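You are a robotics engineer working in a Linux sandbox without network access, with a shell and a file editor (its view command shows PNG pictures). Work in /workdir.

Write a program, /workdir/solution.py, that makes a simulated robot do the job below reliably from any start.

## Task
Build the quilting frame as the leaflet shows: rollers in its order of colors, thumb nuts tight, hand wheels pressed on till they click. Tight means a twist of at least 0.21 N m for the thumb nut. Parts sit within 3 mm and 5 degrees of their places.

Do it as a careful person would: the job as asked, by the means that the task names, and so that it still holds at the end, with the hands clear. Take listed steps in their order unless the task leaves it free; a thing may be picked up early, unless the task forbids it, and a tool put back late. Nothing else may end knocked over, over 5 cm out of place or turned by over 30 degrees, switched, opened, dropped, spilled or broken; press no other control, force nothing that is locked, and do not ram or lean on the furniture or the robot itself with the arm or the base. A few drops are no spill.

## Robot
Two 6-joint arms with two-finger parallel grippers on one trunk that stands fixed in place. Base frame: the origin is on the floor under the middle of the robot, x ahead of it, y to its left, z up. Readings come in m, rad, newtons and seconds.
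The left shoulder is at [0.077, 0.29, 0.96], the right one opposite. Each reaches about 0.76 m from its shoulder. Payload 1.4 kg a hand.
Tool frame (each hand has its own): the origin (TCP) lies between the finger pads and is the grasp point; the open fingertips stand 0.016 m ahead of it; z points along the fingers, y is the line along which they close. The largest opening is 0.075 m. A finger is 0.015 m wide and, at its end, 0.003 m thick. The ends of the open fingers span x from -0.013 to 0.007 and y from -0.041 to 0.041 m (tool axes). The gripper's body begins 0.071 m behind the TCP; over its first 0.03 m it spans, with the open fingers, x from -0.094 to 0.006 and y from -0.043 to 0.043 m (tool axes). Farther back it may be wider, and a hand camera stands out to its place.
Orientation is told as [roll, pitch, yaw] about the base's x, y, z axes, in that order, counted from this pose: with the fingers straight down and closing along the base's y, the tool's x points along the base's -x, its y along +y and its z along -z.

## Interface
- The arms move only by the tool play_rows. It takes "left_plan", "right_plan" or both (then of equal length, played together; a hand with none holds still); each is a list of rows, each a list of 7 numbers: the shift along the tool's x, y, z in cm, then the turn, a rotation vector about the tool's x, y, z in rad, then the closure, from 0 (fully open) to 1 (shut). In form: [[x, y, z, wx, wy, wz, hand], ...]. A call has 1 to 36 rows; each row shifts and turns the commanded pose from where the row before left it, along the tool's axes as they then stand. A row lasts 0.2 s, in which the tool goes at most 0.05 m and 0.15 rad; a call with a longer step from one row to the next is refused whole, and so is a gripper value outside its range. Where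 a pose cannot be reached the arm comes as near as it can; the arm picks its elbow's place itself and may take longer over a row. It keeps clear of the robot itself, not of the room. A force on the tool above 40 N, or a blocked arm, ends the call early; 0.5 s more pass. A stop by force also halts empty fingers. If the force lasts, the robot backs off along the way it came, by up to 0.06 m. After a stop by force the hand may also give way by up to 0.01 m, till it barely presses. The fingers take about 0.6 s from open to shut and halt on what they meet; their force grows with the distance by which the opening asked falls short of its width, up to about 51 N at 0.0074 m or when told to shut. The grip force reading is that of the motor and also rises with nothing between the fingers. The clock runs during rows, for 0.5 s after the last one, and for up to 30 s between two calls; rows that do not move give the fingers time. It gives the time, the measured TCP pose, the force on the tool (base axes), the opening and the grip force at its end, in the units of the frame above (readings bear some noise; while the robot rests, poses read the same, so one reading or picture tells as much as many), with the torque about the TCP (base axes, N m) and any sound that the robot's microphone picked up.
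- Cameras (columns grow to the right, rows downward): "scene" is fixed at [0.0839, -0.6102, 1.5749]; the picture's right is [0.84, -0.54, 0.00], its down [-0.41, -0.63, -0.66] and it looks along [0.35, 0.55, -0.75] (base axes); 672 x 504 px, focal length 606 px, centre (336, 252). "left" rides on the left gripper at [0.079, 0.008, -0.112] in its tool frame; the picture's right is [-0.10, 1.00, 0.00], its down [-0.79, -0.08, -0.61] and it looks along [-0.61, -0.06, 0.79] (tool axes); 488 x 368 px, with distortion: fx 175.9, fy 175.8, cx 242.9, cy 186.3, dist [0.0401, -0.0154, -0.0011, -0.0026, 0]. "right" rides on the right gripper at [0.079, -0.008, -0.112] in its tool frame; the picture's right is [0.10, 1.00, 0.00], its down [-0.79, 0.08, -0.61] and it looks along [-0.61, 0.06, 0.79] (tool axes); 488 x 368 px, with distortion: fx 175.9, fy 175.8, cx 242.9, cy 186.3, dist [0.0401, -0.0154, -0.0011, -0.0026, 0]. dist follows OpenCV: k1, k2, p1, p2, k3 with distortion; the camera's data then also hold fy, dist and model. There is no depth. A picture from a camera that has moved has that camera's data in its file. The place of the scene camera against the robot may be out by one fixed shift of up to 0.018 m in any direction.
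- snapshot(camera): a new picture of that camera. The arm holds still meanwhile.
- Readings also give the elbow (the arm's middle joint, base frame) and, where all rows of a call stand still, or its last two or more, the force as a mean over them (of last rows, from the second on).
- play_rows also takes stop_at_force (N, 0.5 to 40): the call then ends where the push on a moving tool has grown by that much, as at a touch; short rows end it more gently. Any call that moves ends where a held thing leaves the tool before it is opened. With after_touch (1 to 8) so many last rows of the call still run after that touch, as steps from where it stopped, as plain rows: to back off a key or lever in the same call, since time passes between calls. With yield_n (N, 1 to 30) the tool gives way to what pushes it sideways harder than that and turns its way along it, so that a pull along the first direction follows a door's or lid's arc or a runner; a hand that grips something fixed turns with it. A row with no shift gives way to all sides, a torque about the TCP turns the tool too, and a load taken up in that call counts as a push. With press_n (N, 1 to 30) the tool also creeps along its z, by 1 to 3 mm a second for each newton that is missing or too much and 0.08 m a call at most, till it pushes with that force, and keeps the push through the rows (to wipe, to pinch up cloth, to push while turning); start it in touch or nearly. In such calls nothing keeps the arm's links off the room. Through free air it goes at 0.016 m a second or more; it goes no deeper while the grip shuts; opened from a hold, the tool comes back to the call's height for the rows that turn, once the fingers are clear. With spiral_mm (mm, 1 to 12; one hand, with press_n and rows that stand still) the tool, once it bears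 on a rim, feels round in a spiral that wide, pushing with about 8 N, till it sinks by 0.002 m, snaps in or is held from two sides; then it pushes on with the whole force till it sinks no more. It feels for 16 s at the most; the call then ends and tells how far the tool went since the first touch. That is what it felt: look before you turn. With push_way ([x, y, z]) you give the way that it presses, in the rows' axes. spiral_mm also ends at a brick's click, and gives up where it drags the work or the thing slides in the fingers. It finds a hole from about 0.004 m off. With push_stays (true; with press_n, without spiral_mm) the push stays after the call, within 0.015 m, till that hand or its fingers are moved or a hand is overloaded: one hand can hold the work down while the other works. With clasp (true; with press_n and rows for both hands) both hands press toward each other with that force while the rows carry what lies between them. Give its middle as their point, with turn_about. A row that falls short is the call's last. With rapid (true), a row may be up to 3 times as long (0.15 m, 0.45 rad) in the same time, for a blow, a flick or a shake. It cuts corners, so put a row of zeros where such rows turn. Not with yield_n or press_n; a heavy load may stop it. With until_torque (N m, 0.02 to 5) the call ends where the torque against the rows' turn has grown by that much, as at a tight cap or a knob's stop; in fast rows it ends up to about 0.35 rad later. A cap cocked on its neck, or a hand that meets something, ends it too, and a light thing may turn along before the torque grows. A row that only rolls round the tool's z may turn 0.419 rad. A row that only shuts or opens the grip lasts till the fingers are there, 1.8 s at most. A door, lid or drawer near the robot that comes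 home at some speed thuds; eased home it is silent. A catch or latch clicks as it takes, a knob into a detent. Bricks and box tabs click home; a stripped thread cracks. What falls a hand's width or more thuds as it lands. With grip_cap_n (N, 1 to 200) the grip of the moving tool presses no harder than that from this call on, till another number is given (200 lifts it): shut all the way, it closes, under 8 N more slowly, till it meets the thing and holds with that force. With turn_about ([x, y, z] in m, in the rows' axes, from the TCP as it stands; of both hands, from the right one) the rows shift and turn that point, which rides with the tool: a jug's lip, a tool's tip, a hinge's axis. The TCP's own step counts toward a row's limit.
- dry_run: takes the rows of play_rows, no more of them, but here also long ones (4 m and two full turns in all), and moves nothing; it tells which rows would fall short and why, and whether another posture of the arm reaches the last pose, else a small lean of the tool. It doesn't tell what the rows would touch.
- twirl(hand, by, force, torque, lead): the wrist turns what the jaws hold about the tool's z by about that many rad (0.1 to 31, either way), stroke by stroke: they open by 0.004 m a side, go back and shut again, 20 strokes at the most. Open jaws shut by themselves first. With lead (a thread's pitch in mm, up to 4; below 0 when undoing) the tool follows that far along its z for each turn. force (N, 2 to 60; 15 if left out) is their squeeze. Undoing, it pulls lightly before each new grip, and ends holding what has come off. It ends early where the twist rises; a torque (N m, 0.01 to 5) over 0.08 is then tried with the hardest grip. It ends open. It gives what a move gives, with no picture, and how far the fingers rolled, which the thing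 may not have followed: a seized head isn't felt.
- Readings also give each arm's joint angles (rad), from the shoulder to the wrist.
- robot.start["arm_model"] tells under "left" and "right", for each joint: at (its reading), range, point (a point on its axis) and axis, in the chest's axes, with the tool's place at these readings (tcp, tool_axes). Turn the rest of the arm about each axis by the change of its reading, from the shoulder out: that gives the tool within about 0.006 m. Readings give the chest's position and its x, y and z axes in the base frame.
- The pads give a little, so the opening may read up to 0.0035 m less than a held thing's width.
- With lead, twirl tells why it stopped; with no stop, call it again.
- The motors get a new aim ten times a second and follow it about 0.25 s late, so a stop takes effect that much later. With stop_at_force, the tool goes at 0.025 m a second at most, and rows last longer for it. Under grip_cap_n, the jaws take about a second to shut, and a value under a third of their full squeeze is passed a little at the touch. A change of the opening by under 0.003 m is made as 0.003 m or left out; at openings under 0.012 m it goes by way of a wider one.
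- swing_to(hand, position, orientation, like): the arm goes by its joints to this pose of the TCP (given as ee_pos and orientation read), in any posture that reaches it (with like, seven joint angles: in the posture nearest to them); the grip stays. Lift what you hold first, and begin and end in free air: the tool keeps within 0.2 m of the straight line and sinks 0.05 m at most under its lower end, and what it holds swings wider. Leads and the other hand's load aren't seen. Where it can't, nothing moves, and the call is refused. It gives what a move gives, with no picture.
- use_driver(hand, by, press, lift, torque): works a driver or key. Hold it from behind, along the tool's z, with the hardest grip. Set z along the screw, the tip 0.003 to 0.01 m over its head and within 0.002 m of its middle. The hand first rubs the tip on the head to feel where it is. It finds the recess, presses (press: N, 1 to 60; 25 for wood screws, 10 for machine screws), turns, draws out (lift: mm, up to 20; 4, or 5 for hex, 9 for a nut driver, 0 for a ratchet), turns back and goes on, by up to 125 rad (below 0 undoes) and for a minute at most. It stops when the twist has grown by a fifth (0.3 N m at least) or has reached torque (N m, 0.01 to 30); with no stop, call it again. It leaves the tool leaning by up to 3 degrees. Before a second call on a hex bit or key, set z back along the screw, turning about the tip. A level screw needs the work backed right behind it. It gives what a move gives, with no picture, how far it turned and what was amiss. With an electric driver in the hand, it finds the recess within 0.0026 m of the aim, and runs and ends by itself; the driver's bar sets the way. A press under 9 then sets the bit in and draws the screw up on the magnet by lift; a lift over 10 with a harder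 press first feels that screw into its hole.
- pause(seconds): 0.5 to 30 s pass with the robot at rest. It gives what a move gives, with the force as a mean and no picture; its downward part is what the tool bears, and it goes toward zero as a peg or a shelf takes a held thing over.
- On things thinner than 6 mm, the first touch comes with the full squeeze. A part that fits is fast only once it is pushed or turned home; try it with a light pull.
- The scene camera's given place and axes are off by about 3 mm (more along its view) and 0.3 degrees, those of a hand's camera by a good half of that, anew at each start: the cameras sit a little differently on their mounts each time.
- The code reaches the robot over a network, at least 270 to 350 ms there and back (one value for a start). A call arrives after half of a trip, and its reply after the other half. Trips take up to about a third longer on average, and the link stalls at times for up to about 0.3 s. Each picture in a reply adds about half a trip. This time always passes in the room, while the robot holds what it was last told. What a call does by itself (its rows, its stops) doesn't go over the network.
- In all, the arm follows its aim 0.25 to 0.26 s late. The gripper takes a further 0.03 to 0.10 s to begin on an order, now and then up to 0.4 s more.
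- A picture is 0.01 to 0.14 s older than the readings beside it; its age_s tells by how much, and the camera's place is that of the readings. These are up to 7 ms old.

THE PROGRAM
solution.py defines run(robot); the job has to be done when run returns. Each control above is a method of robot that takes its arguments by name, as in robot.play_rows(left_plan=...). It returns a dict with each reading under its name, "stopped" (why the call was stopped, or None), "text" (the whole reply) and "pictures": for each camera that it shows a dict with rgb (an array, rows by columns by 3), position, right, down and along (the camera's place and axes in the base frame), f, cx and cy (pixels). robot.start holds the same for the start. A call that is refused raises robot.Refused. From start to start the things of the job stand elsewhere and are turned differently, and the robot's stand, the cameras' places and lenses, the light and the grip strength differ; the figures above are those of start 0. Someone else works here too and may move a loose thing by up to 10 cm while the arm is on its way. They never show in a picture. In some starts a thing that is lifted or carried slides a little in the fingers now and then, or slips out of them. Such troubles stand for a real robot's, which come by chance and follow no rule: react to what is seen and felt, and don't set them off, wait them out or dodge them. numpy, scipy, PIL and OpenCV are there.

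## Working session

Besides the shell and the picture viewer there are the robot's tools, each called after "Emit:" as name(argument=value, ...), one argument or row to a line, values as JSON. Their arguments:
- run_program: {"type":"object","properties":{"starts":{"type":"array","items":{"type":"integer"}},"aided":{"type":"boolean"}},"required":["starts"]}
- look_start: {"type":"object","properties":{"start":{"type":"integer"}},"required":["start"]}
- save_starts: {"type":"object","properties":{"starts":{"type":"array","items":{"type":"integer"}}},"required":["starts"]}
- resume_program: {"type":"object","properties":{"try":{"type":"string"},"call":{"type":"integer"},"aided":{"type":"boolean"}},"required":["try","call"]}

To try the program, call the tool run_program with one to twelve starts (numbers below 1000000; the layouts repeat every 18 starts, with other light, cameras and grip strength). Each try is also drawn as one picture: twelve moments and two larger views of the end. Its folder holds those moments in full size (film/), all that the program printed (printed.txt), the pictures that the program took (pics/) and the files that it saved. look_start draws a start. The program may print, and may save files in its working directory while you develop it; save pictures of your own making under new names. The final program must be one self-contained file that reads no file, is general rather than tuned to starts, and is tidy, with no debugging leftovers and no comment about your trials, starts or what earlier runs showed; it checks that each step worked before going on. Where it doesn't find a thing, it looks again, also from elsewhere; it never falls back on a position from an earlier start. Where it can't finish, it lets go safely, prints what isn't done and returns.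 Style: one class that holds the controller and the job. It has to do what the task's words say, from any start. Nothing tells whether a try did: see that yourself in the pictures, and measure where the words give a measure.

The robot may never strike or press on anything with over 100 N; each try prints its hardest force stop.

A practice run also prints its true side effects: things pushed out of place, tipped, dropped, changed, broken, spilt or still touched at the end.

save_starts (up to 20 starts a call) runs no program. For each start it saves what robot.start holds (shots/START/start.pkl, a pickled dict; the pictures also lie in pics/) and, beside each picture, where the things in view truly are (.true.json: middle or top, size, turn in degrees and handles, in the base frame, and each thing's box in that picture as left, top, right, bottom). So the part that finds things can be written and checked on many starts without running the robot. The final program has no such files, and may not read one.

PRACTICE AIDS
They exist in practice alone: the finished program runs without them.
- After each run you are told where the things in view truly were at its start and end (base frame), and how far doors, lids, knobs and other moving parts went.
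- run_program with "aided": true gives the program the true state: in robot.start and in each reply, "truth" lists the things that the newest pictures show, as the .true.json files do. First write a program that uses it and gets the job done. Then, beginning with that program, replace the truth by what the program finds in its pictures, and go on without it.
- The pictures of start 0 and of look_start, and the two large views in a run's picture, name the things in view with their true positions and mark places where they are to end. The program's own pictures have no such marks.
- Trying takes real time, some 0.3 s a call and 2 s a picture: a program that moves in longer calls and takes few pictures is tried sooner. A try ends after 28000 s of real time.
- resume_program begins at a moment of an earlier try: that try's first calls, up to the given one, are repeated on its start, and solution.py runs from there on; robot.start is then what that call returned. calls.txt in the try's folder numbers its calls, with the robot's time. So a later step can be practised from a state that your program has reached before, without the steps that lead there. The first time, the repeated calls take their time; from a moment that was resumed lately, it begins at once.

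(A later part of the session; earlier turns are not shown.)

Emit:
run_program(
  starts=[150,151,152,153,154,155,156,157,158,159,160,161],
)

```text
start 150: the program ran to its end; ended at 3220 s after 1301 calls; force stops 0; side effects: none; picture: runs/038_start150/film.png
truly, at the start (base frame, m): frame base middle [0.539, -0.027, 0.792], turned -95.0 degrees; side cheek middle [0.51, -0.189, 0.767], turned -89.0 degrees; cap rail middle [0.573, -0.314, 0.747], turned -90.0 degrees; side cheek middle [0.509, -0.252, 0.767], turned -82.0 degrees; cap rail middle [0.576, -0.355, 0.747], turned -91.0 degrees; orange roller middle [0.573, 0.173, 0.76], turned -92.0 degrees; white roller middle [0.577, 0.277, 0.76], turned -92.0 degrees; blue roller middle [0.575, 0.225, 0.76], turned -92.0 degrees; washer middle [0.446, 0.404, 0.756], turned 12.0 degrees; washer middle [0.498, 0.416, 0.756], turned 12.0 degrees; washer middle [0.551, 0.428, 0.756], turned 12.0 degrees; washer middle [0.604, 0.439, 0.756], turned 12.0 degrees; hand wheel middle [0.465, 0.34, 0.749], turned -3.0 degrees; hand wheel middle [0.545, 0.336, 0.749], turned -3.0 degrees; hand wheel middle [0.759, 0.214, 0.749], turned 10.0 degrees; thumb nut middle [0.42, -0.359, 0.748], turned 23.0 degrees
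truly, at the end (base frame, m): frame base middle [0.542, -0.027, 0.792], turned -95.0 degrees; side cheek middle [0.532, -0.126, 0.785], turned -95.0 degrees; cap rail middle [0.55, 0.073, 0.82], turned -95.0 degrees; side cheek middle [0.551, 0.072, 0.785], turned -95.0 degrees; cap rail middle [0.532, -0.127, 0.82], turned -95.0 degrees; orange roller middle [0.484, -0.029, 0.806], turned -5.0 degrees; white roller middle [0.541, -0.033, 0.806], turned 175.0 degrees; blue roller middle [0.599, -0.038, 0.806], turned -5.0 degrees; washer middle [0.643, 0.064, 0.828], turned -33.0 degrees; washer middle [0.458, 0.08, 0.828], turned -33.0 degrees; hand wheel middle [0.473, -0.142, 0.806], turned -5.0 degrees; hand wheel middle [0.589, -0.151, 0.806], turned -5.0 degrees; hand wheel middle [0.531, -0.147, 0.806], turned -5.0 degrees; thumb nut middle [0.44, -0.118, 0.837], turned 39.0 degrees; thumb nut middle [0.458, 0.081, 0.837], turned 1.0 degrees; thumb nut middle [0.626, -0.135, 0.837], turned -1.0 degrees
The rail catches on its way in.
The washer catches on its way in.
The nut catches on its way in.
The quilting frame is built.

start 151: the program ran to its end; ended at 3429 s after 1334 calls; force stops 0; side effects: none; picture: runs/038_start151/film.png
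truly, at the start (base frame, m): frame base middle [0.556, -0.021, 0.792], turned -89.0 degrees; side cheek middle [0.504, -0.186, 0.767], turned -94.0 degrees; cap rail middle [0.561, -0.311, 0.747], turned -91.0 degrees; side cheek middle [0.497, -0.243, 0.767], turned -83.0 degrees; cap rail middle [0.518, -0.351, 0.747], turned -90.0 degrees; orange roller middle [0.55, 0.153, 0.76], turned -94.0 degrees; white roller middle [0.557, 0.256, 0.76], turned -94.0 degrees; blue roller middle [0.553, 0.205, 0.76], turned -94.0 degrees; washer middle [0.525, 0.401, 0.756], turned 4.0 degrees; washer middle [0.579, 0.405, 0.756], turned 4.0 degrees; washer middle [0.633, 0.409, 0.756], turned 4.0 degrees; washer middle [0.687, 0.413, 0.756], turned 4.0 degrees; hand wheel middle [0.398, 0.314, 0.749], turned -6.0 degrees; hand wheel middle [0.494, 0.326, 0.749], turned -2.0 degrees; hand wheel middle [0.628, 0.323, 0.749], turned 10.0 degrees; thumb nut middle [0.448, -0.427, 0.748], turned 5.0 degrees
truly, at the end (base frame, m): frame base middle [0.56, -0.02, 0.792], turned -89.0 degrees; side cheek middle [0.562, -0.12, 0.785], turned -89.0 degrees; cap rail middle [0.557, 0.079, 0.82], turned -89.0 degrees; side cheek middle [0.558, 0.08, 0.785], turned -89.0 degrees; cap rail middle [0.56, -0.12, 0.82], turned -89.0 degrees; orange roller middle [0.503, -0.028, 0.806], turned 1.0 degrees; white roller middle [0.561, -0.027, 0.806], turned 1.0 degrees; blue roller middle [0.618, -0.026, 0.806], turned 1.0 degrees; washer middle [0.466, 0.078, 0.828], turned -21.0 degrees; washer middle [0.469, -0.122, 0.828], turned -27.0 degrees; hand wheel middle [0.563, -0.141, 0.806], turned -179.0 degrees; hand wheel middle [0.621, -0.14, 0.806], turned -179.0 degrees; hand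 wheel middle [0.505, -0.142, 0.806], turned -179.0 degrees; thumb nut middle [0.469, -0.122, 0.837], turned 44.0 degrees; thumb nut middle [0.655, -0.119, 0.837], turned 30.0 degrees; thumb nut middle [0.651, 0.081, 0.837], turned 20.0 degrees
The nut catches on its way in.
Mishap: an arm did not get through: stopped in row 8 (right hand): the held thing left the tool; the commanded pose is now the measured one.
Mishap: the wheel is no longer in its place.
Mishap: the wheel is no longer in its place.
The wheel catches on its way in.
The quilting frame is built.

start 152: the program ran to its end; ended at 3025 s after 1206 calls; force stops 0; side effects: none; picture: runs/038_start152/film.png
truly, at the start (base frame, m): frame base middle [0.543, -0.009, 0.792], turned -93.0 degrees; side cheek middle [0.525, -0.183, 0.767], turned -94.0 degrees; cap rail middle [0.484, -0.308, 0.747], turned -90.0 degrees; side cheek middle [0.541, -0.242, 0.767], turned -96.0 degrees; cap rail middle [0.56, -0.348, 0.747], turned -89.0 degrees; orange roller middle [0.537, 0.171, 0.76], turned -95.0 degrees; white roller middle [0.547, 0.275, 0.76], turned -95.0 degrees; blue roller middle [0.542, 0.223, 0.76], turned -95.0 degrees; washer middle [0.426, 0.413, 0.756], turned 19.0 degrees; washer middle [0.477, 0.431, 0.756], turned 19.0 degrees; washer middle [0.529, 0.448, 0.756], turned 19.0 degrees; washer middle [0.58, 0.465, 0.756], turned 19.0 degrees; hand wheel middle [0.498, 0.348, 0.749], turned 6.0 degrees; hand wheel middle [0.555, 0.341, 0.749], turned 0.0 degrees; hand wheel middle [0.701, 0.353, 0.749], turned -19.0 degrees; thumb nut middle [0.473, -0.394, 0.748], turned -12.0 degrees
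truly, at the end (base frame, m): frame base middle [0.546, -0.006, 0.792], turned -93.0 degrees; side cheek middle [0.551, 0.095, 0.785], turned -93.0 degrees; cap rail middle [0.551, 0.093, 0.82], turned -93.0 degrees; side cheek middle [0.541, -0.106, 0.785], turned -94.0 degrees; cap rail middle [0.539, -0.107, 0.82], turned -93.0 degrees; orange roller middle [0.488, -0.01, 0.806], turned -3.0 degrees; white roller middle [0.546, -0.013, 0.806], turned 177.0 degrees; blue roller middle [0.604, -0.016, 0.806], turned -3.0 degrees; washer middle [0.459, 0.098, 0.828], turned -25.0 degrees; hand wheel middle [0.54, -0.126, 0.806], turned 176.0 degrees; hand wheel middle [0.598, -0.129, 0.806], turned 160.0 degrees; hand wheel middle [0.482, -0.123, 0.806], turned 177.0 degrees; thumb nut middle [0.448, -0.101, 0.837], turned 18.0 degrees; thumb nut middle [0.458, 0.099, 0.837], turned 4.0 degrees; thumb nut middle [0.644, 0.089, 0.837], turned 63.0 degrees; thumb nut middle [0.633, -0.111, 0.837], turned -8.0 degrees
The wheel catches on its way in.
The quilting frame is built.

start 153: the program ran to its end; ended at 3140 s after 1257 calls; force stops 0; side effects: none; picture: runs/038_start153/film.png
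truly, at the start (base frame, m): frame base middle [0.543, -0.015, 0.792], turned -91.0 degrees; side cheek middle [0.553, -0.203, 0.767], turned -93.0 degrees; cap rail middle [0.553, -0.307, 0.747], turned -89.0 degrees; side cheek middle [0.485, -0.251, 0.767], turned -91.0 degrees; cap rail middle [0.659, -0.36, 0.747], turned -83.0 degrees; orange roller middle [0.593, 0.179, 0.76], turned -90.0 degrees; white roller middle [0.593, 0.283, 0.76], turned -90.0 degrees; blue roller middle [0.593, 0.231, 0.76], turned -90.0 degrees; washer middle [0.436, 0.425, 0.756], turned -1.0 degrees; washer middle [0.49, 0.425, 0.756], turned -1.0 degrees; washer middle [0.544, 0.424, 0.756], turned -1.0 degrees; washer middle [0.598, 0.423, 0.756], turned -1.0 degrees; hand wheel middle [0.441, 0.323, 0.749], turned 8.0 degrees; hand wheel middle [0.545, 0.348, 0.749], turned 8.0 degrees; hand wheel middle [0.635, 0.339, 0.749], turned 3.0 degrees; thumb nut middle [0.413, -0.402, 0.748], turned -12.0 degrees
truly, at the end (base frame, m): frame base middle [0.546, -0.016, 0.792], turned -92.0 degrees; side cheek middle [0.542, -0.115, 0.785], turned -92.0 degrees; cap rail middle [0.549, 0.083, 0.82], turned -92.0 degrees; side cheek middle [0.55, 0.085, 0.785], turned -92.0 degrees; cap rail middle [0.541, -0.116, 0.82], turned -92.0 degrees; orange roller middle [0.487, -0.02, 0.806], turned -2.0 degrees; white roller middle [0.546, -0.022, 0.806], turned 178.0 degrees; blue roller middle [0.603, -0.025, 0.806], turned -2.0 degrees; washer middle [0.634, -0.119, 0.828], turned -44.0 degrees; washer middle [0.643, 0.08, 0.828], turned -34.0 degrees; washer middle [0.458, 0.088, 0.828], turned -33.0 degrees; hand wheel middle [0.483, -0.134, 0.806], turned 178.0 degrees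; hand wheel middle [0.599, -0.138, 0.806], turned -2.0 degrees; hand wheel middle [0.541, -0.136, 0.806], turned -2.0 degrees; thumb nut middle [0.635, -0.119, 0.837], turned -4.0 degrees; thumb nut middle [0.449, -0.112, 0.837], turned -16.0 degrees
The nut catches on its way in.
The nut catches on its way in.
The nut catches on its way in.
The nut catches on its way in.
The wheel catches on its way in.
The quilting frame is built.

start 154: the program ran to its end; ended at 3004 s after 1248 calls; force stops 1, the hardest at 40 N; side effects: none; picture: runs/038_start154/film.png
truly, at the start (base frame, m): frame base middle [0.54, -0.018, 0.792], turned -93.0 degrees; side cheek middle [0.529, -0.201, 0.767], turned -94.0 degrees; cap rail middle [0.529, -0.321, 0.747], turned -89.0 degrees; side cheek middle [0.555, -0.257, 0.767], turned -85.0 degrees; cap rail middle [0.579, -0.37, 0.747], turned -91.0 degrees; orange roller middle [0.549, 0.166, 0.76], turned -86.0 degrees; white roller middle [0.541, 0.27, 0.76], turned -86.0 degrees; blue roller middle [0.545, 0.218, 0.76], turned -86.0 degrees; washer middle [0.526, 0.415, 0.756], turned 0.0 degrees; washer middle [0.58, 0.415, 0.756], turned 0.0 degrees; washer middle [0.634, 0.415, 0.756], turned 0.0 degrees; washer middle [0.688, 0.416, 0.756], turned 0.0 degrees; hand wheel middle [0.431, 0.375, 0.749], turned -16.0 degrees; hand wheel middle [0.519, 0.349, 0.749], turned 23.0 degrees; hand wheel middle [0.722, 0.333, 0.749], turned 35.0 degrees; thumb nut middle [0.429, -0.419, 0.748], turned 18.0 degrees
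truly, at the end (base frame, m): frame base middle [0.543, -0.018, 0.792], turned -94.0 degrees; side cheek middle [0.535, -0.117, 0.785], turned -94.0 degrees; cap rail middle [0.548, 0.082, 0.82], turned -94.0 degrees; side cheek middle [0.549, 0.082, 0.785], turned -94.0 degrees; cap rail middle [0.535, -0.117, 0.82], turned -94.0 degrees; orange roller middle [0.484, -0.02, 0.806], turned -4.0 degrees; white roller middle [0.542, -0.024, 0.806], turned 176.0 degrees; blue roller middle [0.6, -0.028, 0.806], turned -4.0 degrees; washer middle [0.629, -0.123, 0.828], turned -35.0 degrees; washer middle [0.456, 0.088, 0.828], turned -35.0 degrees; washer middle [0.443, -0.111, 0.828], turned -34.0 degrees; washer middle [0.641, 0.075, 0.828], turned -35.0 degrees; hand wheel middle [0.534, -0.137, 0.806], turned -4.0 degrees; hand wheel middle [0.591, -0.141, 0.806], turned -4.0 degrees; hand wheel middle [0.476, -0.133, 0.806], turned 176.0 degrees; thumb nut middle [0.629, -0.124, 0.837], turned 23.0 degrees
The cheek catches on its way in.
The nut catches on its way in.
The wheel catches on its way in.
The quilting frame is built.

start 155: the program ran to its end; ended at 86 s after 24 calls; force stops 0; side effects: none; picture: runs/038_start155/film.png
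truly, at the start (base frame, m): frame base middle [0.379, -0.393, 0.792], turned -138.0 degrees; side cheek middle [0.269, -0.526, 0.767], turned -136.0 degrees; cap rail middle [0.157, -0.585, 0.747], turned -132.0 degrees; side cheek middle [0.197, -0.536, 0.767], turned -143.0 degrees; cap rail middle [0.088, -0.605, 0.747], turned -135.0 degrees; orange roller middle [0.504, -0.259, 0.76], turned -137.0 degrees; white roller middle [0.58, -0.188, 0.76], turned -137.0 degrees; blue roller middle [0.542, -0.223, 0.76], turned -137.0 degrees; washer middle [0.606, 0.021, 0.756], turned -42.0 degrees; washer middle [0.686, -0.052, 0.756], turned -42.0 degrees; washer middle [0.726, -0.088, 0.756], turned -42.0 degrees; hand wheel middle [0.572, -0.08, 0.749], turned -73.0 degrees; hand wheel middle [0.751, -0.231, 0.749], turned -11.0 degrees; hand wheel middle [0.706, -0.29, 0.749], turned -73.0 degrees; thumb nut middle [0.024, -0.612, 0.748], turned -22.0 degrees; thumb nut middle [0.049, -0.667, 0.748], turned -42.0 degrees
truly, at the end (base frame, m): frame base middle [0.379, -0.393, 0.792], turned -138.0 degrees; side cheek middle [0.269, -0.526, 0.767], turned -136.0 degrees; cap rail middle [0.157, -0.585, 0.747], turned -132.0 degrees; side cheek middle [0.197, -0.536, 0.767], turned -143.0 degrees; cap rail middle [0.088, -0.605, 0.747], turned -135.0 degrees; orange roller middle [0.504, -0.259, 0.76], turned -137.0 degrees; white roller middle [0.58, -0.188, 0.76], turned -137.0 degrees; blue roller middle [0.542, -0.223, 0.76], turned -137.0 degrees; washer middle [0.606, 0.021, 0.756], turned -42.0 degrees; washer middle [0.686, -0.052, 0.756], turned -42.0 degrees; washer middle [0.726, -0.088, 0.756], turned -42.0 degrees; hand wheel middle [0.572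, -0.08, 0.749], turned -73.0 degrees; hand wheel middle [0.751, -0.231, 0.749], turned -11.0 degrees; hand wheel middle [0.706, -0.29, 0.749], turned -73.0 degrees; thumb nut middle [0.024, -0.612, 0.748], turned -22.0 degrees; thumb nut middle [0.049, -0.667, 0.748], turned -42.0 degrees
Giving up: an arm did not get through: right hand out of reach, approached as far as the arm can.
Not done: all of the frame.

start 156: the program ran to its end; ended at 3177 s after 1330 calls; force stops 0; side effects: none; picture: runs/038_start156/film.png
truly, at the start (base frame, m): frame base middle [0.56, 0.002, 0.792], turned -89.0 degrees; side cheek middle [0.501, -0.181, 0.767], turned -82.0 degrees; cap rail middle [0.569, -0.305, 0.747], turned -88.0 degrees; side cheek middle [0.533, -0.244, 0.767], turned -94.0 degrees; cap rail middle [0.606, -0.349, 0.747], turned -91.0 degrees; orange roller middle [0.55, 0.175, 0.76], turned -93.0 degrees; white roller middle [0.555, 0.279, 0.76], turned -93.0 degrees; blue roller middle [0.552, 0.227, 0.76], turned -93.0 degrees; washer middle [0.439, 0.413, 0.756], turned 25.0 degrees; washer middle [0.488, 0.436, 0.756], turned 25.0 degrees; washer middle [0.537, 0.458, 0.756], turned 25.0 degrees; washer middle [0.586, 0.481, 0.756], turned 25.0 degrees; hand wheel middle [0.467, 0.347, 0.749], turned -1.0 degrees; hand wheel middle [0.55, 0.346, 0.749], turned -21.0 degrees; hand wheel middle [0.657, 0.352, 0.749], turned 8.0 degrees; thumb nut middle [0.448, -0.363, 0.748], turned -36.0 degrees
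truly, at the end (base frame, m): frame base middle [0.562, 0.003, 0.792], turned -91.0 degrees; side cheek middle [0.561, -0.096, 0.785], turned -91.0 degrees; cap rail middle [0.563, 0.104, 0.82], turned -91.0 degrees; side cheek middle [0.564, 0.104, 0.785], turned -91.0 degrees; cap rail middle [0.559, -0.096, 0.82], turned -91.0 degrees; orange roller middle [0.504, -0.001, 0.806], turned -1.0 degrees; white roller middle [0.562, -0.002, 0.806], turned 179.0 degrees; blue roller middle [0.62, -0.003, 0.806], turned -1.0 degrees; washer middle [0.471, 0.105, 0.828], turned -16.0 degrees; washer middle [0.468, -0.095, 0.828], turned -24.0 degrees; hand wheel middle [0.56, -0.116, 0.806], turned 179.0 degrees; hand wheel middle [0.618, -0.117, 0.806], turned 179.0 degrees; hand wheel middle [0.502, -0.114, 0.806], turned 179.0 degrees; thumb nut middle [0.467, -0.096, 0.837], turned 18.0 degrees; thumb nut middle [0.653, -0.098, 0.837], turned -33.0 degrees; thumb nut middle [0.47, 0.104, 0.837], turned 1.0 degrees
The cheek catches on its way in.
The washer catches on its way in.
The washer catches on its way in.
The washer catches on its way in.
The washer catches on its way in.
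The washer catches on its way in.
The washer catches on its way in.
The washer catches on its way in.
The washer catches on its way in.
Mishap: the nut is no longer in its place.
The quilting frame is built.

start 157: the program ran to its end; ended at 3116 s after 1228 calls; force stops 0; side effects: none; picture: runs/038_start157/film.png
truly, at the start (base frame, m): frame base middle [0.534, -0.014, 0.792], turned -95.0 degrees; side cheek middle [0.545, -0.179, 0.767], turned -89.0 degrees; cap rail middle [0.58, -0.316, 0.747], turned -91.0 degrees; side cheek middle [0.504, -0.24, 0.767], turned -87.0 degrees; cap rail middle [0.519, -0.367, 0.747], turned -92.0 degrees; orange roller middle [0.558, 0.177, 0.76], turned -93.0 degrees; white roller middle [0.564, 0.28, 0.76], turned -93.0 degrees; blue roller middle [0.561, 0.229, 0.76], turned -93.0 degrees; washer middle [0.446, 0.46, 0.756], turned -15.0 degrees; washer middle [0.499, 0.446, 0.756], turned -15.0 degrees; washer middle [0.551, 0.432, 0.756], turned -15.0 degrees; washer middle [0.603, 0.419, 0.756], turned -15.0 degrees; hand wheel middle [0.447, 0.352, 0.749], turned -23.0 degrees; hand wheel middle [0.564, 0.35, 0.749], turned 5.0 degrees; hand wheel middle [0.674, 0.352, 0.749], turned 15.0 degrees; thumb nut middle [0.422, -0.42, 0.748], turned -18.0 degrees
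truly, at the end (base frame, m): frame base middle [0.536, -0.016, 0.792], turned -95.0 degrees; side cheek middle [0.527, -0.114, 0.785], turned -95.0 degrees; cap rail middle [0.544, 0.084, 0.82], turned -95.0 degrees; side cheek middle [0.545, 0.085, 0.785], turned -95.0 degrees; cap rail middle [0.525, -0.116, 0.82], turned -95.0 degrees; orange roller middle [0.478, -0.017, 0.806], turned -5.0 degrees; white roller middle [0.535, -0.022, 0.806], turned 175.0 degrees; blue roller middle [0.593, -0.027, 0.806], turned -5.0 degrees; washer middle [0.434, -0.107, 0.828], turned -151.0 degrees; washer middle [0.453, 0.093, 0.828], turned -30.0 degrees; washer middle [0.637, 0.075, 0.828], turned -48.0 degrees; hand wheel middle [0.467, -0.13, 0.806], turned 175.0 degrees; hand wheel middle [0.583, -0.14, 0.806], turned -5.0 degrees; hand wheel middle [0.524, -0.135, 0.806], turned -5.0 degrees; thumb nut middle [0.619, -0.124, 0.837], turned -18.0 degrees; thumb nut middle [0.638, 0.075, 0.837], turned 21.0 degrees
The cheek catches on its way in.
The quilting frame is built.

start 158: the program ran to its end; ended at 3405 s after 1248 calls; force stops 0; side effects: none; picture: runs/038_start158/film.png
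truly, at the start (base frame, m): frame base middle [0.56, -0.015, 0.792], turned -90.0 degrees; side cheek middle [0.539, -0.2, 0.767], turned -85.0 degrees; cap rail middle [0.515, -0.29, 0.747], turned -89.0 degrees; side cheek middle [0.56, -0.246, 0.767], turned -90.0 degrees; cap rail middle [0.581, -0.333, 0.747], turned -89.0 degrees; orange roller middle [0.552, 0.169, 0.76], turned -86.0 degrees; white roller middle [0.545, 0.273, 0.76], turned -86.0 degrees; blue roller middle [0.548, 0.221, 0.76], turned -86.0 degrees; washer middle [0.48, 0.458, 0.756], turned -13.0 degrees; washer middle [0.532, 0.446, 0.756], turned -13.0 degrees; washer middle [0.585, 0.433, 0.756], turned -13.0 degrees; washer middle [0.637, 0.421, 0.756], turned -13.0 degrees; hand wheel middle [0.446, 0.348, 0.749], turned 7.0 degrees; hand wheel middle [0.498, 0.352, 0.749], turned -6.0 degrees; hand wheel middle [0.62, 0.352, 0.749], turned 25.0 degrees; thumb nut middle [0.421, -0.397, 0.748], turned -10.0 degrees
truly, at the end (base frame, m): frame base middle [0.52, -0.086, 0.792], turned -113.0 degrees; side cheek middle [0.559, 0.006, 0.785], turned 68.0 degrees; cap rail middle [0.558, 0.007, 0.82], turned -113.0 degrees; side cheek middle [0.481, -0.177, 0.785], turned -113.0 degrees; cap rail middle [0.482, -0.179, 0.82], turned -113.0 degrees; orange roller middle [0.465, -0.069, 0.806], turned -23.0 degrees; white roller middle [0.518, -0.092, 0.806], turned 157.0 degrees; blue roller middle [0.571, -0.114, 0.806], turned -23.0 degrees; washer middle [0.397, -0.143, 0.828], turned -88.0 degrees; hand wheel middle [0.446, 0.348, 0.749], turned 7.0 degrees; hand wheel middle [0.498, 0.352, 0.749], turned -6.0 degrees; hand wheel middle [0.62, 0.352, 0.749], turned 25.0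 degrees; thumb nut middle [0.568, -0.214, 0.837], turned -27.0 degrees; thumb nut middle [0.473, 0.042, 0.837], turned 34.0 degrees; thumb nut middle [0.644, -0.029, 0.837], turned 28.0 degrees; scrap bowl middle [0.23, 0.6, 1.08], turned 0.0 degrees
The washer catches on its way in.
The washer catches on its way in.
The nut catches on its way in.
The nut catches on its way in.
Mishap: the nut has slipped from the fingers.
Mishap: no nut is to be found.
Mishap: no nut is to be found.
Mishap: no nut is to be found.
Mishap: no nut is to be found.
Mishap: no nut is to be found.
Mishap: no nut is to be found.
Giving up: no nut is to be found.
Not done: nut, wheel, wheel, wheel.

start 159: the program ran to its end; ended at 2909 s after 1202 calls; force stops 0; side effects: none; picture: runs/038_start159/film.png
truly, at the start (base frame, m): frame base middle [0.559, -0.008, 0.792], turned -88.0 degrees; side cheek middle [0.546, -0.185, 0.767], turned -97.0 degrees; cap rail middle [0.536, -0.314, 0.747], turned -86.0 degrees; side cheek middle [0.527, -0.262, 0.767], turned -89.0 degrees; cap rail middle [0.56, -0.358, 0.747], turned -90.0 degrees; orange roller middle [0.563, 0.167, 0.76], turned -90.0 degrees; white roller middle [0.563, 0.271, 0.76], turned -90.0 degrees; blue roller middle [0.563, 0.219, 0.76], turned -90.0 degrees; washer middle [0.479, 0.406, 0.756], turned 37.0 degrees; washer middle [0.522, 0.439, 0.756], turned 37.0 degrees; washer middle [0.565, 0.472, 0.756], turned 37.0 degrees; washer middle [0.608, 0.505, 0.756], turned 37.0 degrees; hand wheel middle [0.428, 0.328, 0.749], turned -10.0 degrees; hand wheel middle [0.546, 0.336, 0.749], turned -1.0 degrees; hand wheel middle [0.657, 0.337, 0.749], turned 22.0 degrees; thumb nut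 middle [0.456, -0.43, 0.748], turned -1.0 degrees
truly, at the end (base frame, m): frame base middle [0.562, -0.006, 0.792], turned -89.0 degrees; side cheek middle [0.565, -0.105, 0.785], turned -88.0 degrees; cap rail middle [0.558, 0.094, 0.82], turned -88.0 degrees; side cheek middle [0.559, 0.095, 0.785], turned -89.0 degrees; cap rail middle [0.564, -0.107, 0.82], turned -89.0 degrees; orange roller middle [0.504, -0.014, 0.806], turned 2.0 degrees; white roller middle [0.562, -0.012, 0.806], turned 1.0 degrees; blue roller middle [0.62, -0.011, 0.806], turned 1.0 degrees; washer middle [0.652, 0.096, 0.828], turned -9.0 degrees; washer middle [0.467, 0.091, 0.828], turned -32.0 degrees; hand wheel middle [0.508, -0.127, 0.806], turned -178.0 degrees; hand wheel middle [0.623, -0.125, 0.806], turned -179.0 degrees; hand wheel middle [0.565, -0.126, 0.806], turned -179.0 degrees; thumb nut middle [0.472, -0.109, 0.837], turned 53.0 degrees; thumb nut middle [0.657, -0.104, 0.837], turned 31.0 degrees; thumb nut middle [0.653, 0.096, 0.837], turned 53.0 degrees
The rail catches on its way in.
The quilting frame is built.

start 160: the program ran to its end; ended at 3632 s after 1510 calls; force stops 0; side effects: none; picture: runs/038_start160/film.png
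truly, at the start (base frame, m): frame base middle [0.556, -0.01, 0.792], turned -91.0 degrees; side cheek middle [0.543, -0.182, 0.767], turned -88.0 degrees; cap rail middle [0.555, -0.309, 0.747], turned -92.0 degrees; side cheek middle [0.566, -0.244, 0.767], turned -81.0 degrees; cap rail middle [0.55, -0.359, 0.747], turned -88.0 degrees; orange roller middle [0.572, 0.174, 0.76], turned -92.0 degrees; white roller middle [0.576, 0.278, 0.76], turned -92.0 degrees; blue roller middle [0.574, 0.226, 0.76], turned -92.0 degrees; washer middle [0.445, 0.455, 0.756], turned -12.0 degrees; washer middle [0.497, 0.444, 0.756], turned -12.0 degrees; washer middle [0.55, 0.432, 0.756], turned -12.0 degrees; washer middle [0.603, 0.421, 0.756], turned -12.0 degrees; hand wheel middle [0.416, 0.324, 0.749], turned -2.0 degrees; hand wheel middle [0.556, 0.35, 0.749], turned -28.0 degrees; hand wheel middle [0.65, 0.357, 0.749], turned -32.0 degrees; thumb nut middle [0.44, -0.421, 0.748], turned -17.0 degrees
truly, at the end (base frame, m): frame base middle [0.559, -0.008, 0.792], turned -91.0 degrees; side cheek middle [0.558, -0.109, 0.785], turned -91.0 degrees; cap rail middle [0.56, 0.091, 0.82], turned -91.0 degrees; side cheek middle [0.56, 0.092, 0.785], turned -91.0 degrees; cap rail middle [0.557, -0.109, 0.82], turned -91.0 degrees; orange roller middle [0.501, -0.014, 0.806], turned -1.0 degrees; white roller middle [0.559, -0.015, 0.806], turned -1.0 degrees; blue roller middle [0.616, -0.016, 0.806], turned -1.0 degrees; washer middle [0.469, 0.093, 0.828], turned 41.0 degrees; washer middle [0.654, 0.089, 0.828], turned -45.0 degrees; hand wheel middle [0.499, -0.127, 0.806], turned -1.0 degrees; hand wheel middle [0.615, -0.13, 0.806], turned -1.0 degrees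; hand wheel middle [0.558, -0.129, 0.806], turned 179.0 degrees; thumb nut middle [0.464, -0.106, 0.837], turned 33.0 degrees; thumb nut middle [0.65, -0.11, 0.837], turned 33.0 degrees; thumb nut middle [0.655, 0.09, 0.837], turned 37.0 degrees
The cheek catches on its way in.
The cheek catches on its way in.
The cheek catches on its way in.
The cheek catches on its way in.
The rail catches on its way in.
The rail catches on its way in.
The washer catches on its way in.
The washer catches on its way in.
The washer catches on its way in.
The washer catches on its way in.
The washer catches on its way in.
The washer catches on its way in.
Mishap: the washer is no longer in its place.
Mishap: the washer is no longer in its place.
Mishap: the washer is no longer in its place.
Mishap: the washer is no longer in its place.
The washer catches on its way in.
The washer catches on its way in.
The nut catches on its way in.
The wheel catches on its way in.
The wheel catches on its way in.
The quilting frame is built.

start 161: the program ran to its end; ended at 3057 s after 1232 calls; force stops 0; side effects: none; picture: runs/038_start161/film.png
truly, at the start (base frame, m): frame base middle [0.551, -0.014, 0.792], turned -94.0 degrees; side cheek middle [0.529, -0.198, 0.767], turned -95.0 degrees; cap rail middle [0.539, -0.298, 0.747], turned -93.0 degrees; side cheek middle [0.56, -0.252, 0.767], turned -89.0 degrees; cap rail middle [0.527, -0.372, 0.747], turned -91.0 degrees; orange roller middle [0.575, 0.17, 0.76], turned -88.0 degrees; white roller middle [0.572, 0.274, 0.76], turned -88.0 degrees; blue roller middle [0.573, 0.222, 0.76], turned -88.0 degrees; washer middle [0.41, 0.436, 0.756], turned -1.0 degrees; washer middle [0.464, 0.435, 0.756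], turned -1.0 degrees; washer middle [0.518, 0.434, 0.756], turned -1.0 degrees; washer middle [0.572, 0.433, 0.756], turned -1.0 degrees; hand wheel middle [0.411, 0.314, 0.749], turned 24.0 degrees; hand wheel middle [0.525, 0.337, 0.749], turned -15.0 degrees; hand wheel middle [0.646, 0.374, 0.749], turned -14.0 degrees; thumb nut middle [0.47, -0.425, 0.748], turned 5.0 degrees
truly, at the end (base frame, m): frame base middle [0.554, -0.012, 0.792], turned -95.0 degrees; side cheek middle [0.563, 0.087, 0.785], turned -95.0 degrees; cap rail middle [0.562, 0.088, 0.82], turned -95.0 degrees; side cheek middle [0.547, -0.111, 0.785], turned -95.0 degrees; cap rail middle [0.546, -0.111, 0.82], turned -95.0 degrees; orange roller middle [0.497, -0.014, 0.806], turned -5.0 degrees; white roller middle [0.555, -0.019, 0.806], turned 175.0 degrees; blue roller middle [0.612, -0.023, 0.806], turned -5.0 degrees; washer middle [0.453, -0.104, 0.828], turned -118.0 degrees; washer middle [0.471, 0.095, 0.828], turned -46.0 degrees; hand wheel middle [0.545, -0.132, 0.806], turned 175.0 degrees; hand wheel middle [0.602, -0.137, 0.806], turned 175.0 degrees; hand wheel middle [0.487, -0.127, 0.806], turned 175.0 degrees; thumb nut middle [0.47, 0.096, 0.837], turned 47.0 degrees; thumb nut middle [0.655, 0.08, 0.837], turned 22.0 degrees; thumb nut middle [0.638, -0.12, 0.837], turned 36.0 degrees
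The washer catches on its way in.
The washer catches on its way in.
The nut catches on its way in.
The nut catches on its way in.
The nut catches on its way in.
The wheel catches on its way in.
The wheel catches on its way in.
The quilting frame is built.
```

```bash
cd /workdir; cut -c1-220 runs/038_start155/log.txt | tail -30; cat src/f_motion.py
```

```text
[15 t=30 w=28] look 10 right jump [ 2.649 -4.834  0.766 -0.357 -0.304  0.194] ba9/281
[15 t=30 w=28] look 12 right jump [0. 0. 0. 0. 0. 0.] ba4/125
[15 t=30 w=28] look 4 right jump [-0.276  0.378 -0.01   0.066  0.02   0.035] ba6/54
[15 t=30 w=28] look 14 right jump [0. 0. 0. 0. 0. 0.] 
[15 t=30 w=29] TABLE 381 -45.0 0.3590000000000002
[15 t=30 w=40] look 1 scene jump [-0.285 -2.895  3.249  0.006 -0.207  0.168] ba9/366 le7/467 or8/114 bl8/118 ch8/103 ch5/92 ra9/70 ra6/58
[15 t=30 w=41] look 8 right jump [-11.268  -0.672  -0.138  -2.142   0.627   5.769] ba8/302 le5/218 or6/118 bl7/132 ch8/174 ch8/155 ra9/73 ra9/91
[15 t=30 w=42] look 6 right jump [-5.308  4.122 -3.014  0.746  0.291 -0.058] ba9/304 le6/208 or6/83 bl7/40 ch6/144 ch6/113 ra9/110 ra9/87
[15 t=30 w=43] look 10 right jump [ 3.611 -4.385  1.787 -0.417  0.004  0.146] ba9/280 le3/198 or5/108 bl7/108
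[15 t=30 w=43] look 12 right jump [ 0.015  1.259 -1.254 -0.129  0.296  0.154] ba6/124 le5/253 or7/157 bl7/140
[15 t=30 w=43] look 4 right jump [-0.581 -0.694 -1.703  0.286 -0.031 -0.132] ba7/38 le6/170 ch6/132 ch7/134 ra9/90 ra6/96
[15 t=30 w=43] look 14 right jump [0. 0. 0. 0. 0. 0.] 
[15 t=30 w=45] TABLE 439 -44.75 0.3590000000000002
[15 t=30 w=78] look 1 scene jump [ 0.249 -2.881  3.247  0.008 -0.177  0.162] ba9/366 le7/467 or9/66 bl9/94 ch8/103 ch5/92 ra9/70 ra6/57 cr7/122 wh7/96 st8/30 wh7/22 wh7/24 wh7/21 nu9/17 nu9/16 nu8/17 wa9/23
[15 t=30 w=81] look 8 right jump [-11.234  -0.244  -0.101  -2.215   0.696   5.786] ba8/302 le5/223 or7/94 bl9/101 ch8/174 ch8/151 ra9/73 ra9/91 cr7/112 wh6/99 st7/39 wh9/16 wh8/8 wh9/10 nu9/22 nu9/21 wa6/9
[15 t=30 w=83] look 6 right jump [-5.533  3.713 -2.967  0.743  0.236 -0.054] ba9/302 le6/204 or7/73 bl9/31 ch6/144 ch6/113 ra9/111 ra9/88 cr8/69 wh9/26 wh8/18 wh8/17 nu8/44
[15 t=30 w=85] look 12 right jump [ 3.294 -3.743  0.051 -0.468  0.329  0.185] ba6/123 le4/253 or9/125 bl9/112 cr8/127 wh5/96 st6/76 wh8/14 wh8/24 wh5/6 wa4/4
[15 t=30 w=87] look 10 right jump [ 1.451 -2.097  1.395 -0.145 -0.049 -0.008] ba9/280 le3/202 or7/86 bl8/84 cr6/69 wh5/89 st6/10 wh8/14 wh9/14 wa7/6
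[15 t=30 w=88] look 4 right jump [-0.45  -1.159 -2.062  0.37  -0.046 -0.098] ba7/38 le6/169 ch6/130 ch7/136 ra9/91 ra7/99 nu8/24 nu9/10 nu8/24
[15 t=30 w=89] look 14 right jump [-0.965 -2.028 -1.878 -0.249 -0.018 -0.052] cr8/102 wh9/103 st6/138 wh9/33 wh7/31 wh7/40 wa4/14
[15 t=30 w=93] TABLE 428 -45.25 0.3590000000000002
[15 t=30 w=150] look 1 scene jump [ 0.207 -3.034  5.953  0.085 -0.159  0.174] ba9/367 le6/466 or9/68 bl9/93 ch8/103 ch5/93 ra9/70 ra6/57 cr7/124 wh7/96 st9/27 wh7/21 wh8/20 wh8/21 nu9/17 nu9/16 nu8/17 wa9/23
[15 t=30 w=154] look 8 right jump [-10.896  -1.065   0.458  -2.096   0.815   5.823] ba9/290 le4/242 or6/93 bl8/101 ch8/179 ch8/150 ra9/72 ra9/91 cr7/110 wh6/101 st7/39 wh8/17 wh9/9 wh9/10 nu8/23 nu9/22 wa6/9
[15 t=30 w=156] look 6 right jump [-6.048  3.576 -3.389  0.65   0.211 -0.003] ba9/304 le3/220 or7/72 bl9/31 ch6/141 ch5/114 ra9/111 ra9/87 cr8/66 wh9/26 wh8/17 wh7/18 nu8/43
[15 t=30 w=158] look 12 right jump [ 3.845 -3.142  0.353 -0.592  0.349  0.361] ba6/124 le5/256 or9/126 bl9/114 cr7/135 wh5/96 st5/73 wh6/14 wh7/23 wh8/5 wa4/5
[15 t=30 w=160] look 10 right jump [ 1.06  -1.877  1.315 -0.177 -0.162 -0.068] ba9/281 le2/199 or7/86 bl8/84 cr6/68 wh5/89 st6/10 wh7/14 wh8/15 wa6/6
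[15 t=30 w=162] look 4 right jump [ 0.38   0.505 -2.071  0.063  0.072 -0.042] ba6/39 le5/169 ch6/130 ch7/138 ra9/89 ra7/99 nu8/24 nu9/8 nu8/24
[15 t=30 w=163] look 14 right jump [-1.53  -2.063 -1.521 -0.327 -0.078 -0.139] cr8/101 wh9/101 st6/138 wh9/33 wh7/31 wh8/40 wa4/14
PRINT Giving up: an arm did not get through: right hand out of reach, approached as far as the arm can.
PRINT Not done: all of the frame.

    # ------------------------------------------------------------ moving the arms

    def set_angles(self, arm, reading):
        angles = posture(arm.foot, reading)
        arm.play = np.clip(arm.play - (angles - arm.angles), -BACKLASH, BACKLASH)
        arm.angles = angles

    def note(self, reply):
        """Takes in the readings of a reply; after a stop or a pose out of reach, the command is near the reading."""
        self.reply, self.heard = reply, self.heard + str(reply.get("heard", ""))
        self.halt = reply["stopped"] or next((key for key in reply if "hand out of reach" in key), "")
        for arm in self.arms.values():
            reading = self.reading(arm)
            self.set_angles(arm, reading)
            arm.opening = reply[arm.name + "_opening"]
            if self.halt:
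                arm.command, arm.trips = reading, 0

    def angles_for(self, arm, T, straightest=-np.pi):
        """What the joints must read for the tool to truly stand at these poses."""
        true = posture(arm.root.T, T @ inv(arm.tool.T), straightest)
        return true - self.bend(arm, true)

    def play(self, courses, pace=0.04, still=0, **options):
        """Runs arms together through equally many postures; a course is (arm, postures) or has closures too."""
        ways = [[arm.command, *links(arm.foot, np.asarray(postures))[-1]] for arm, postures, *_ in courses]
        limits = (pace, (0.42 if options.get("rapid") else 0.14) * min(1, pace / 0.02))
        sizes = [[norm(gap(B, A).reshape(2, 3)) / limits for A, B in zip(way, way[1:])] for way in ways]
        counts = np.ceil(np.max(sizes, (0, 2))).clip(1).astype(int)
        plans = {}
        for (arm, postures, *closures), way in zip(courses, ways):
            closures = closures[0] if closures else [arm.closure] * len(postures)
            poses = np.concatenate([[way[0]]] + [between(A, B, n) for A, B, n in zip(way, way[1:], counts)])
            steps = inv(poses[:-1]) @ poses[1:]
            turns = Rotation.from_matrix(steps[:, :3, :3]).as_rotvec()
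            rows = np.c_[100 * steps[:, :3, 3], turns, np.repeat(closures, counts)].tolist()
            arm.command, arm.closure = way[-1], float(closures[-1])
            plans[arm.name + "_plan"] = rows + [[0.0] * 6 + [arm.closure]] * still
        for first in range(0, counts.sum() + still, 36):
            self.note(self.robot.play_rows(**{key: rows[first:first + 36] for key, rows in plans.items()}, **options))
            if self.halt:
                return False
        return True

    def steer(self, arm, T, learning=0.1):
        """One slow step to the pose, commanded ahead by what the joints' friction holds back.

        The sticky wrist joints are left alone where they are nearly right; the others make up for them.
        Of what the step misses, the share called learning is added to later commands.
        """
        start, point = arm.angles, self.reading(arm)[:3, 3]
        need = self.angles_for(arm, T) - start
        moves = np.array([levers(arm.foot, start, point, way) for way in np.eye(3)])
        idle = need[3:] * (np.abs(need[3:]) < 0.006)
        need += np.r_[np.linalg.lstsq(moves[:, :3], moves[:, 3:] @ idle, 0.04)[0], -idle]
        share = np.clip(np.abs(need) / 0.004, 0, 1)
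        lead = np.clip(posture(arm.foot, arm.command) - start - arm.bias, -FRICTION, FRICTION)
        lead += share * (np.sign(need) * FRICTION - lead)
        if not self.play([(arm, [start + need + lead + arm.bias])], pace=0.002, still=2):
            raise Trouble(f"the {arm.name} hand did not get through: {self.halt}")
        arm.bias = np.clip(arm.bias + learning * share * (start + need - arm.angles), -0.02, 0.02)

    def straight(self, moves, pace):
        """The courses that take each arm's tool along a straight line to its pose."""
        count = int(max(norm(gap(T, self.pose(arm.tool))[:3]) for arm, T in moves) / pace) + 1
        ways = [(arm, self.angles_for(arm, between(self.pose(arm.tool), T, count), -1.03)) for arm, T in moves]
        return [(arm, (way + arm.bias).clip(*limits(arm))) for arm, way in ways]

    def glide(self, arm, T, pace=0.02):
        self.run_free(self.straight([(arm, T)], pace), 1.2 * pace)

    def strain(self, arm, point, force, torque=0):
        """How far the joints must be commanded ahead for the hand to exert a force at a point, and a torque."""
        return levers(arm.root.T, arm.angles + self.bend(arm, arm.angles), point, force, torque) / STIFFNESS

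    def relax(self, arms):
        """Takes the strain off the arms: they are told to be where they are."""
        self.play([(arm, [arm.angles]) for arm in arms], pace=0.012, still=1)

    def set_jaws(self, openings, **options):
        """Opens or shuts each hand to its width and waits for the fingers."""
        self.play([(arm, [posture(arm.foot, arm.command)], [np.clip(1 - width / STROKE, 0, 1)])
                   for arm, width in openings], still=2, **options)

    def obstacles(self, without=(), arms=()):
        """All that a hand could meet; the frame counts at its last known place even while it is sought."""
        skipped = [*without, *(arm.held for arm in self.arms.values())]
        known = [t for t in self.things if not t.lost or t is self.base and self.stages]
        bodies = [(self.pose(t), SHAPES[t.kind]) for t in known if not any(t is s for s in skipped)]
        bodies += [(self.table.T, self.table.fence), (np.eye(4), TRUNK)]
        for arm in arms:
            joints = links(arm.root.T, arm.angles + arm.joints.T)
            bodies += [(joints[-1], PALM + LENS)] + [(joints[i], solids) for i, solids in LIMBS.items()]
        return bodies

    def other(self, arm):
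        return self.arms[ARMS[arm.name == ARMS[0]]]

    def load(self, arm):
        """The surface of what the arm holds, in the tool's frame."""
        if arm.held is None:
            return np.zeros((0, 4))
        points = apply(arm.held.T, SKINS[arm.held.kind])
        return np.c_[points, np.full(len(points), 0.008)]

    def route(self, arm, T, opening):
        """Postures from here to the pose: the plain swing of the joints, or the first detour that is free."""
        start, end = arm.angles + self.bend(arm, arm.angles), posture(arm.root.T, T @ inv(arm.tool.T))
        plain = links(arm.root.T, np.linspace(start, end, 12))[-1]
        length = norm(np.diff(plain[:, :3, 3], axis=0)).sum() + 0.2 * np.abs(end - start).max()
        count = int(length / 0.03) + 2
        plain = links(arm.root.T, np.linspace(start, end, count))[-1]
        inward = unit((arm.root.T[:3, 3] - plain[:, :3, 3]) * (1, 1, 0))
        ease = np.sin(np.linspace(0, np.pi, count))[:, None] ** 0.7
        bodies, load, best = self.obstacles(arms=[self.other(arm)]), self.load(arm), (-9, None)
        low, high = limits(arm) + arm.joints.T + [[0.02], [-0.02]]
        for level, drawn, aside in DETOURS:
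            middle = plain.copy()
            middle[:, 2, 3] = np.maximum(middle[:, 2, 3], TABLE + level)
            middle[:, :3, 3] += ease * (drawn * inward + aside * np.cross(inward, UP))
            rise, sink = (int(abs(middle[i, 2, 3] - plain[i, 2, 3]) / 0.03) + 1 for i in (0, -1))
            way = np.concatenate([[plain[0]], between(plain[0], middle[0], rise), middle[1:],
                                  between(middle[-1], plain[-1], sink)])
            way = posture(arm.root.T, way, min(start[2], end[2], -0.85)).clip(low, high)
            way = way[np.r_[True, norm(np.diff(way, axis=0)) > 1e-4]]
            fine = (np.repeat(way, 2, 0)[1:] + np.repeat(way, 2, 0)[:-1]) / 2
            free = room(arm.root.T, fine, opening, bodies, load, extra=0.008)
            gone = np.r_[0, norm(np.diff(links(arm.root.T, fine)[-1][:, :3, 3], axis=0)).cumsum()] / 0.2
            wanted = np.minimum(np.minimum(free[0] + gone, free[-1] + gone[-1] - gone) - 0.05, 1)
            merit = min(1, 1 + np.min((free - wanted) / wanted.clip(0.3)))
            best = max(best, (merit - 0.3 * (level + drawn + abs(aside)), way), key=lambda option: option[0])
            if merit == 1:
                break
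        if best[0] < 0.3:
            raise NoWay(f"the {arm.name} arm finds no free way")
        return best[1] - self.bend(arm, best[1])

    def run_free(self, courses, pace):
        """Runs courses through free air; where the arms then come to rest tells what they are commanded to."""
        rests = []
        for arm, postures, *_ in courses:
            rests.append(arm.angles)
            for angles in postures:
                rests[-1] = np.clip(rests[-1], angles - FRICTION, angles + FRICTION)
        if not self.play(courses, pace, still=3):
            raise Trouble(f"an arm did not get through: {self.halt}")
        for (arm, *_), rest in zip(courses, rests):
            arm.trips, arm.bias = arm.trips + 1, np.zeros(6)
            drift = gap(self.reading(arm), links(arm.foot, rest)[-1])
            arm.command = nudge(arm.command, drift * (1 if norm(drift[:3]) > 0.008 else max(1 / arm.trips, 0.2)))

    def travel(self, arm, T, opening=None):
        """Goes through free space to the pose, the fingers meanwhile taking the opening."""
        closure = arm.closure if opening is None else np.clip(1 - opening / STROKE, 0, 1)
        way = self.route(arm, T, max(arm.opening, opening or 0))
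        arm.way_out = 0.05 * UP
        self.run_free([(arm, way, [arm.closure] * (len(way) // 2) + [closure] * (len(way) - len(way) // 2))], 0.045)
        arm.way_out = None

    def withdraw(self, arms):
        """Draws the hands straight back out of the work, the way they came."""
        moves = [(arm, shift(*arm.way_out) @ self.pose(arm.tool)) for arm in arms if arm.way_out is not None]
        for _ in range(2):
            if any(norm(gap(T, self.pose(arm.tool))[:3]) > 0.009 for arm, T in moves):
                self.run_free(self.straight(moves, 0.015), 0.018)
        for arm in arms:
            arm.way_out = None

    def parking(self, arm):
        """The pose in which a hand is out of the way, in front of its shoulder."""
        return pointing((*arm.foot[:2, 3] + 0.22 * self.table.T[:2, X], TABLE + 0.24), heading(self.table.T), 15 * DEG)

    def park(self, arm):
        if norm(gap(self.parking(arm), self.pose(arm.tool))[:3]) > 0.03:
            self.travel(arm, self.parking(arm))

    def snap(self, arm=None):
        """A picture from an arm's camera or the fixed one, with the robot's state when it was taken."""
        name, camera = (arm.name, arm.lens) if arm else ("scene", self.scene)
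        view = make_view(self.robot.snapshot(camera=name)["pictures"][name], camera.usual)
        if arm:
            self.set_angles(arm, view.T @ inv(arm.mount))
        view.arm, view.camera = arm, camera
        view.state = [(a.angles, a.play, a.opening) for a in self.arms.values()]
        view.T, view.shares = self.pose(view.camera), None
        return view

    @contextmanager
    def as_in(self, view):
        """For a while, the arms count as standing where they stood when the picture was taken."""
        def swap(states):
            before = [(arm.angles, arm.play, arm.opening) for arm in self.arms.values()]
            for arm, state in zip(self.arms.values(), states):
                arm.angles, arm.play, arm.opening = state
            return before

        now = swap(view.state)
        try:
            yield
        finally:
            swap(now)

    def study(self, view, least=0.35):
        with self.as_in(view):
            self.forget_slack(view)
            self.absorb(view, least)
        return view

    def look(self, arm=None):
        return self.study(self.snap(arm))
```

```bash
cd /workdir && grep -n "PRINT\|FIND\|!!\|PUT nut\|TAKE nut\|FEEL\|CLOSELY" runs/038_start158/log.txt | cut -c1-240 | tail -50
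```

```text
449:PRINT The washer catches on its way in.
561:PRINT The washer catches on its way in.
599:[511 t=1175 w=1585] PUT nut [0.093 0.1   0.089]
600:[511 t=1175 w=1586] TAKE nut [ 0.597 -0.425  0.74 ] right merit 0.53 [-8.192  0.    18.411] w 27 tilt 55
737:   !! 671 play_rows stopped in row 5 (left hand): the torque grew by the amount asked; the commanded pose is now the measured one {}
743:   !! 677 play_rows stopped in row 3 (left hand): the torque grew by the amount asked; the commanded pose is now the measured one {}
750:[682 t=1582 w=2418] PUT nut [-0.093  0.1    0.089]
751:[682 t=1582 w=2418] TAKE nut [ 0.546 -0.397  0.74 ] right merit 1.00 [-5.     0.    20.856] w 27 tilt 30
830:   !! 774 play_rows stopped in row 20 (left hand): the torque grew by the amount asked; the commanded pose is now the measured one {}
836:   !! 780 play_rows stopped in row 3 (left hand): the torque grew by the amount asked; the commanded pose is now the measured one {}
858:[808 t=1951 w=3239] PUT nut [ 0.093 -0.1    0.089]
859:[808 t=1951 w=3240] TAKE nut [ 0.481 -0.394  0.74 ] right merit 1.00 [-4.226  0.    20.959] w 27 tilt 25
985:   !! 953 play_rows stopped in row 35 (right hand): the torque grew by the amount asked; the commanded pose is now the measured one {}
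991:   !! 959 play_rows stopped in row 3 (right hand): the torque grew by the amount asked; the commanded pose is now the measured one {}
998:[964 t=2328 w=4118] PUT nut [-0.093 -0.1    0.089]
999:[964 t=2328 w=4118] TAKE nut [ 0.424 -0.398  0.74 ] right merit 1.00 [-0.   0.  19.5] w 27 tilt 0
1023:PRINT The nut catches on its way in.
1025:[989 t=2389 w=4260] FEEL [ -95.162 -102.765  102.513] [[-0.0013, 0.0, -0.0002]]
1043:PRINT The nut catches on its way in.
1044:   !! 1004 play_rows stopped in row 3 (right hand): it sank and bears again, or is held from two sides; the commanded pose is now the measured one {}
1045:PRINT Mishap: the nut has slipped from the fingers.
1046:   !! 1006 play_rows None {'heard': 'thud'}
1068:[1044 t=2539 w=4552] FIND nut lost ['0.10/0.28', '0.13/0.26']
1071:[1047 t=2579 w=4583] PUT nut [-0.093 -0.1    0.089]
1072:PRINT Mishap: no nut is to be found.
1093:[1084 t=2709 w=4791] FIND nut lost ['0.16/0.46', '0.10/0.29']
1096:[1087 t=2748 w=4821] PUT nut [-0.093 -0.1    0.089]
1097:PRINT Mishap: no nut is to be found.
1118:[1124 t=2872 w=5039] FIND nut lost ['0.09/0.29', '0.03/0.17']
1121:[1127 t=2912 w=5070] PUT nut [-0.093 -0.1    0.089]
1122:PRINT Mishap: no nut is to be found.
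1143:[1164 t=3034 w=5274] FIND nut lost ['0.16/0.46', '0.14/0.33']
1146:[1167 t=3074 w=5305] PUT nut [-0.093 -0.1    0.089]
1147:PRINT Mishap: no nut is to be found.
1168:[1204 t=3200 w=5514] FIND nut lost ['0.10/0.28', '0.08/0.22']
1171:[1207 t=3239 w=5543] PUT nut [-0.093 -0.1    0.089]
1172:PRINT Mishap: no nut is to be found.
1193:[1244 t=3360 w=5746] FIND nut lost ['0.21/0.40', '0.10/0.30']
1196:[1247 t=3400 w=5776] PUT nut [-0.093 -0.1    0.089]
1197:PRINT Mishap: no nut is to be found.
1198:PRINT Giving up: no nut is to be found.
1199:PRINT Not done: nut, wheel, wheel, wheel.
```

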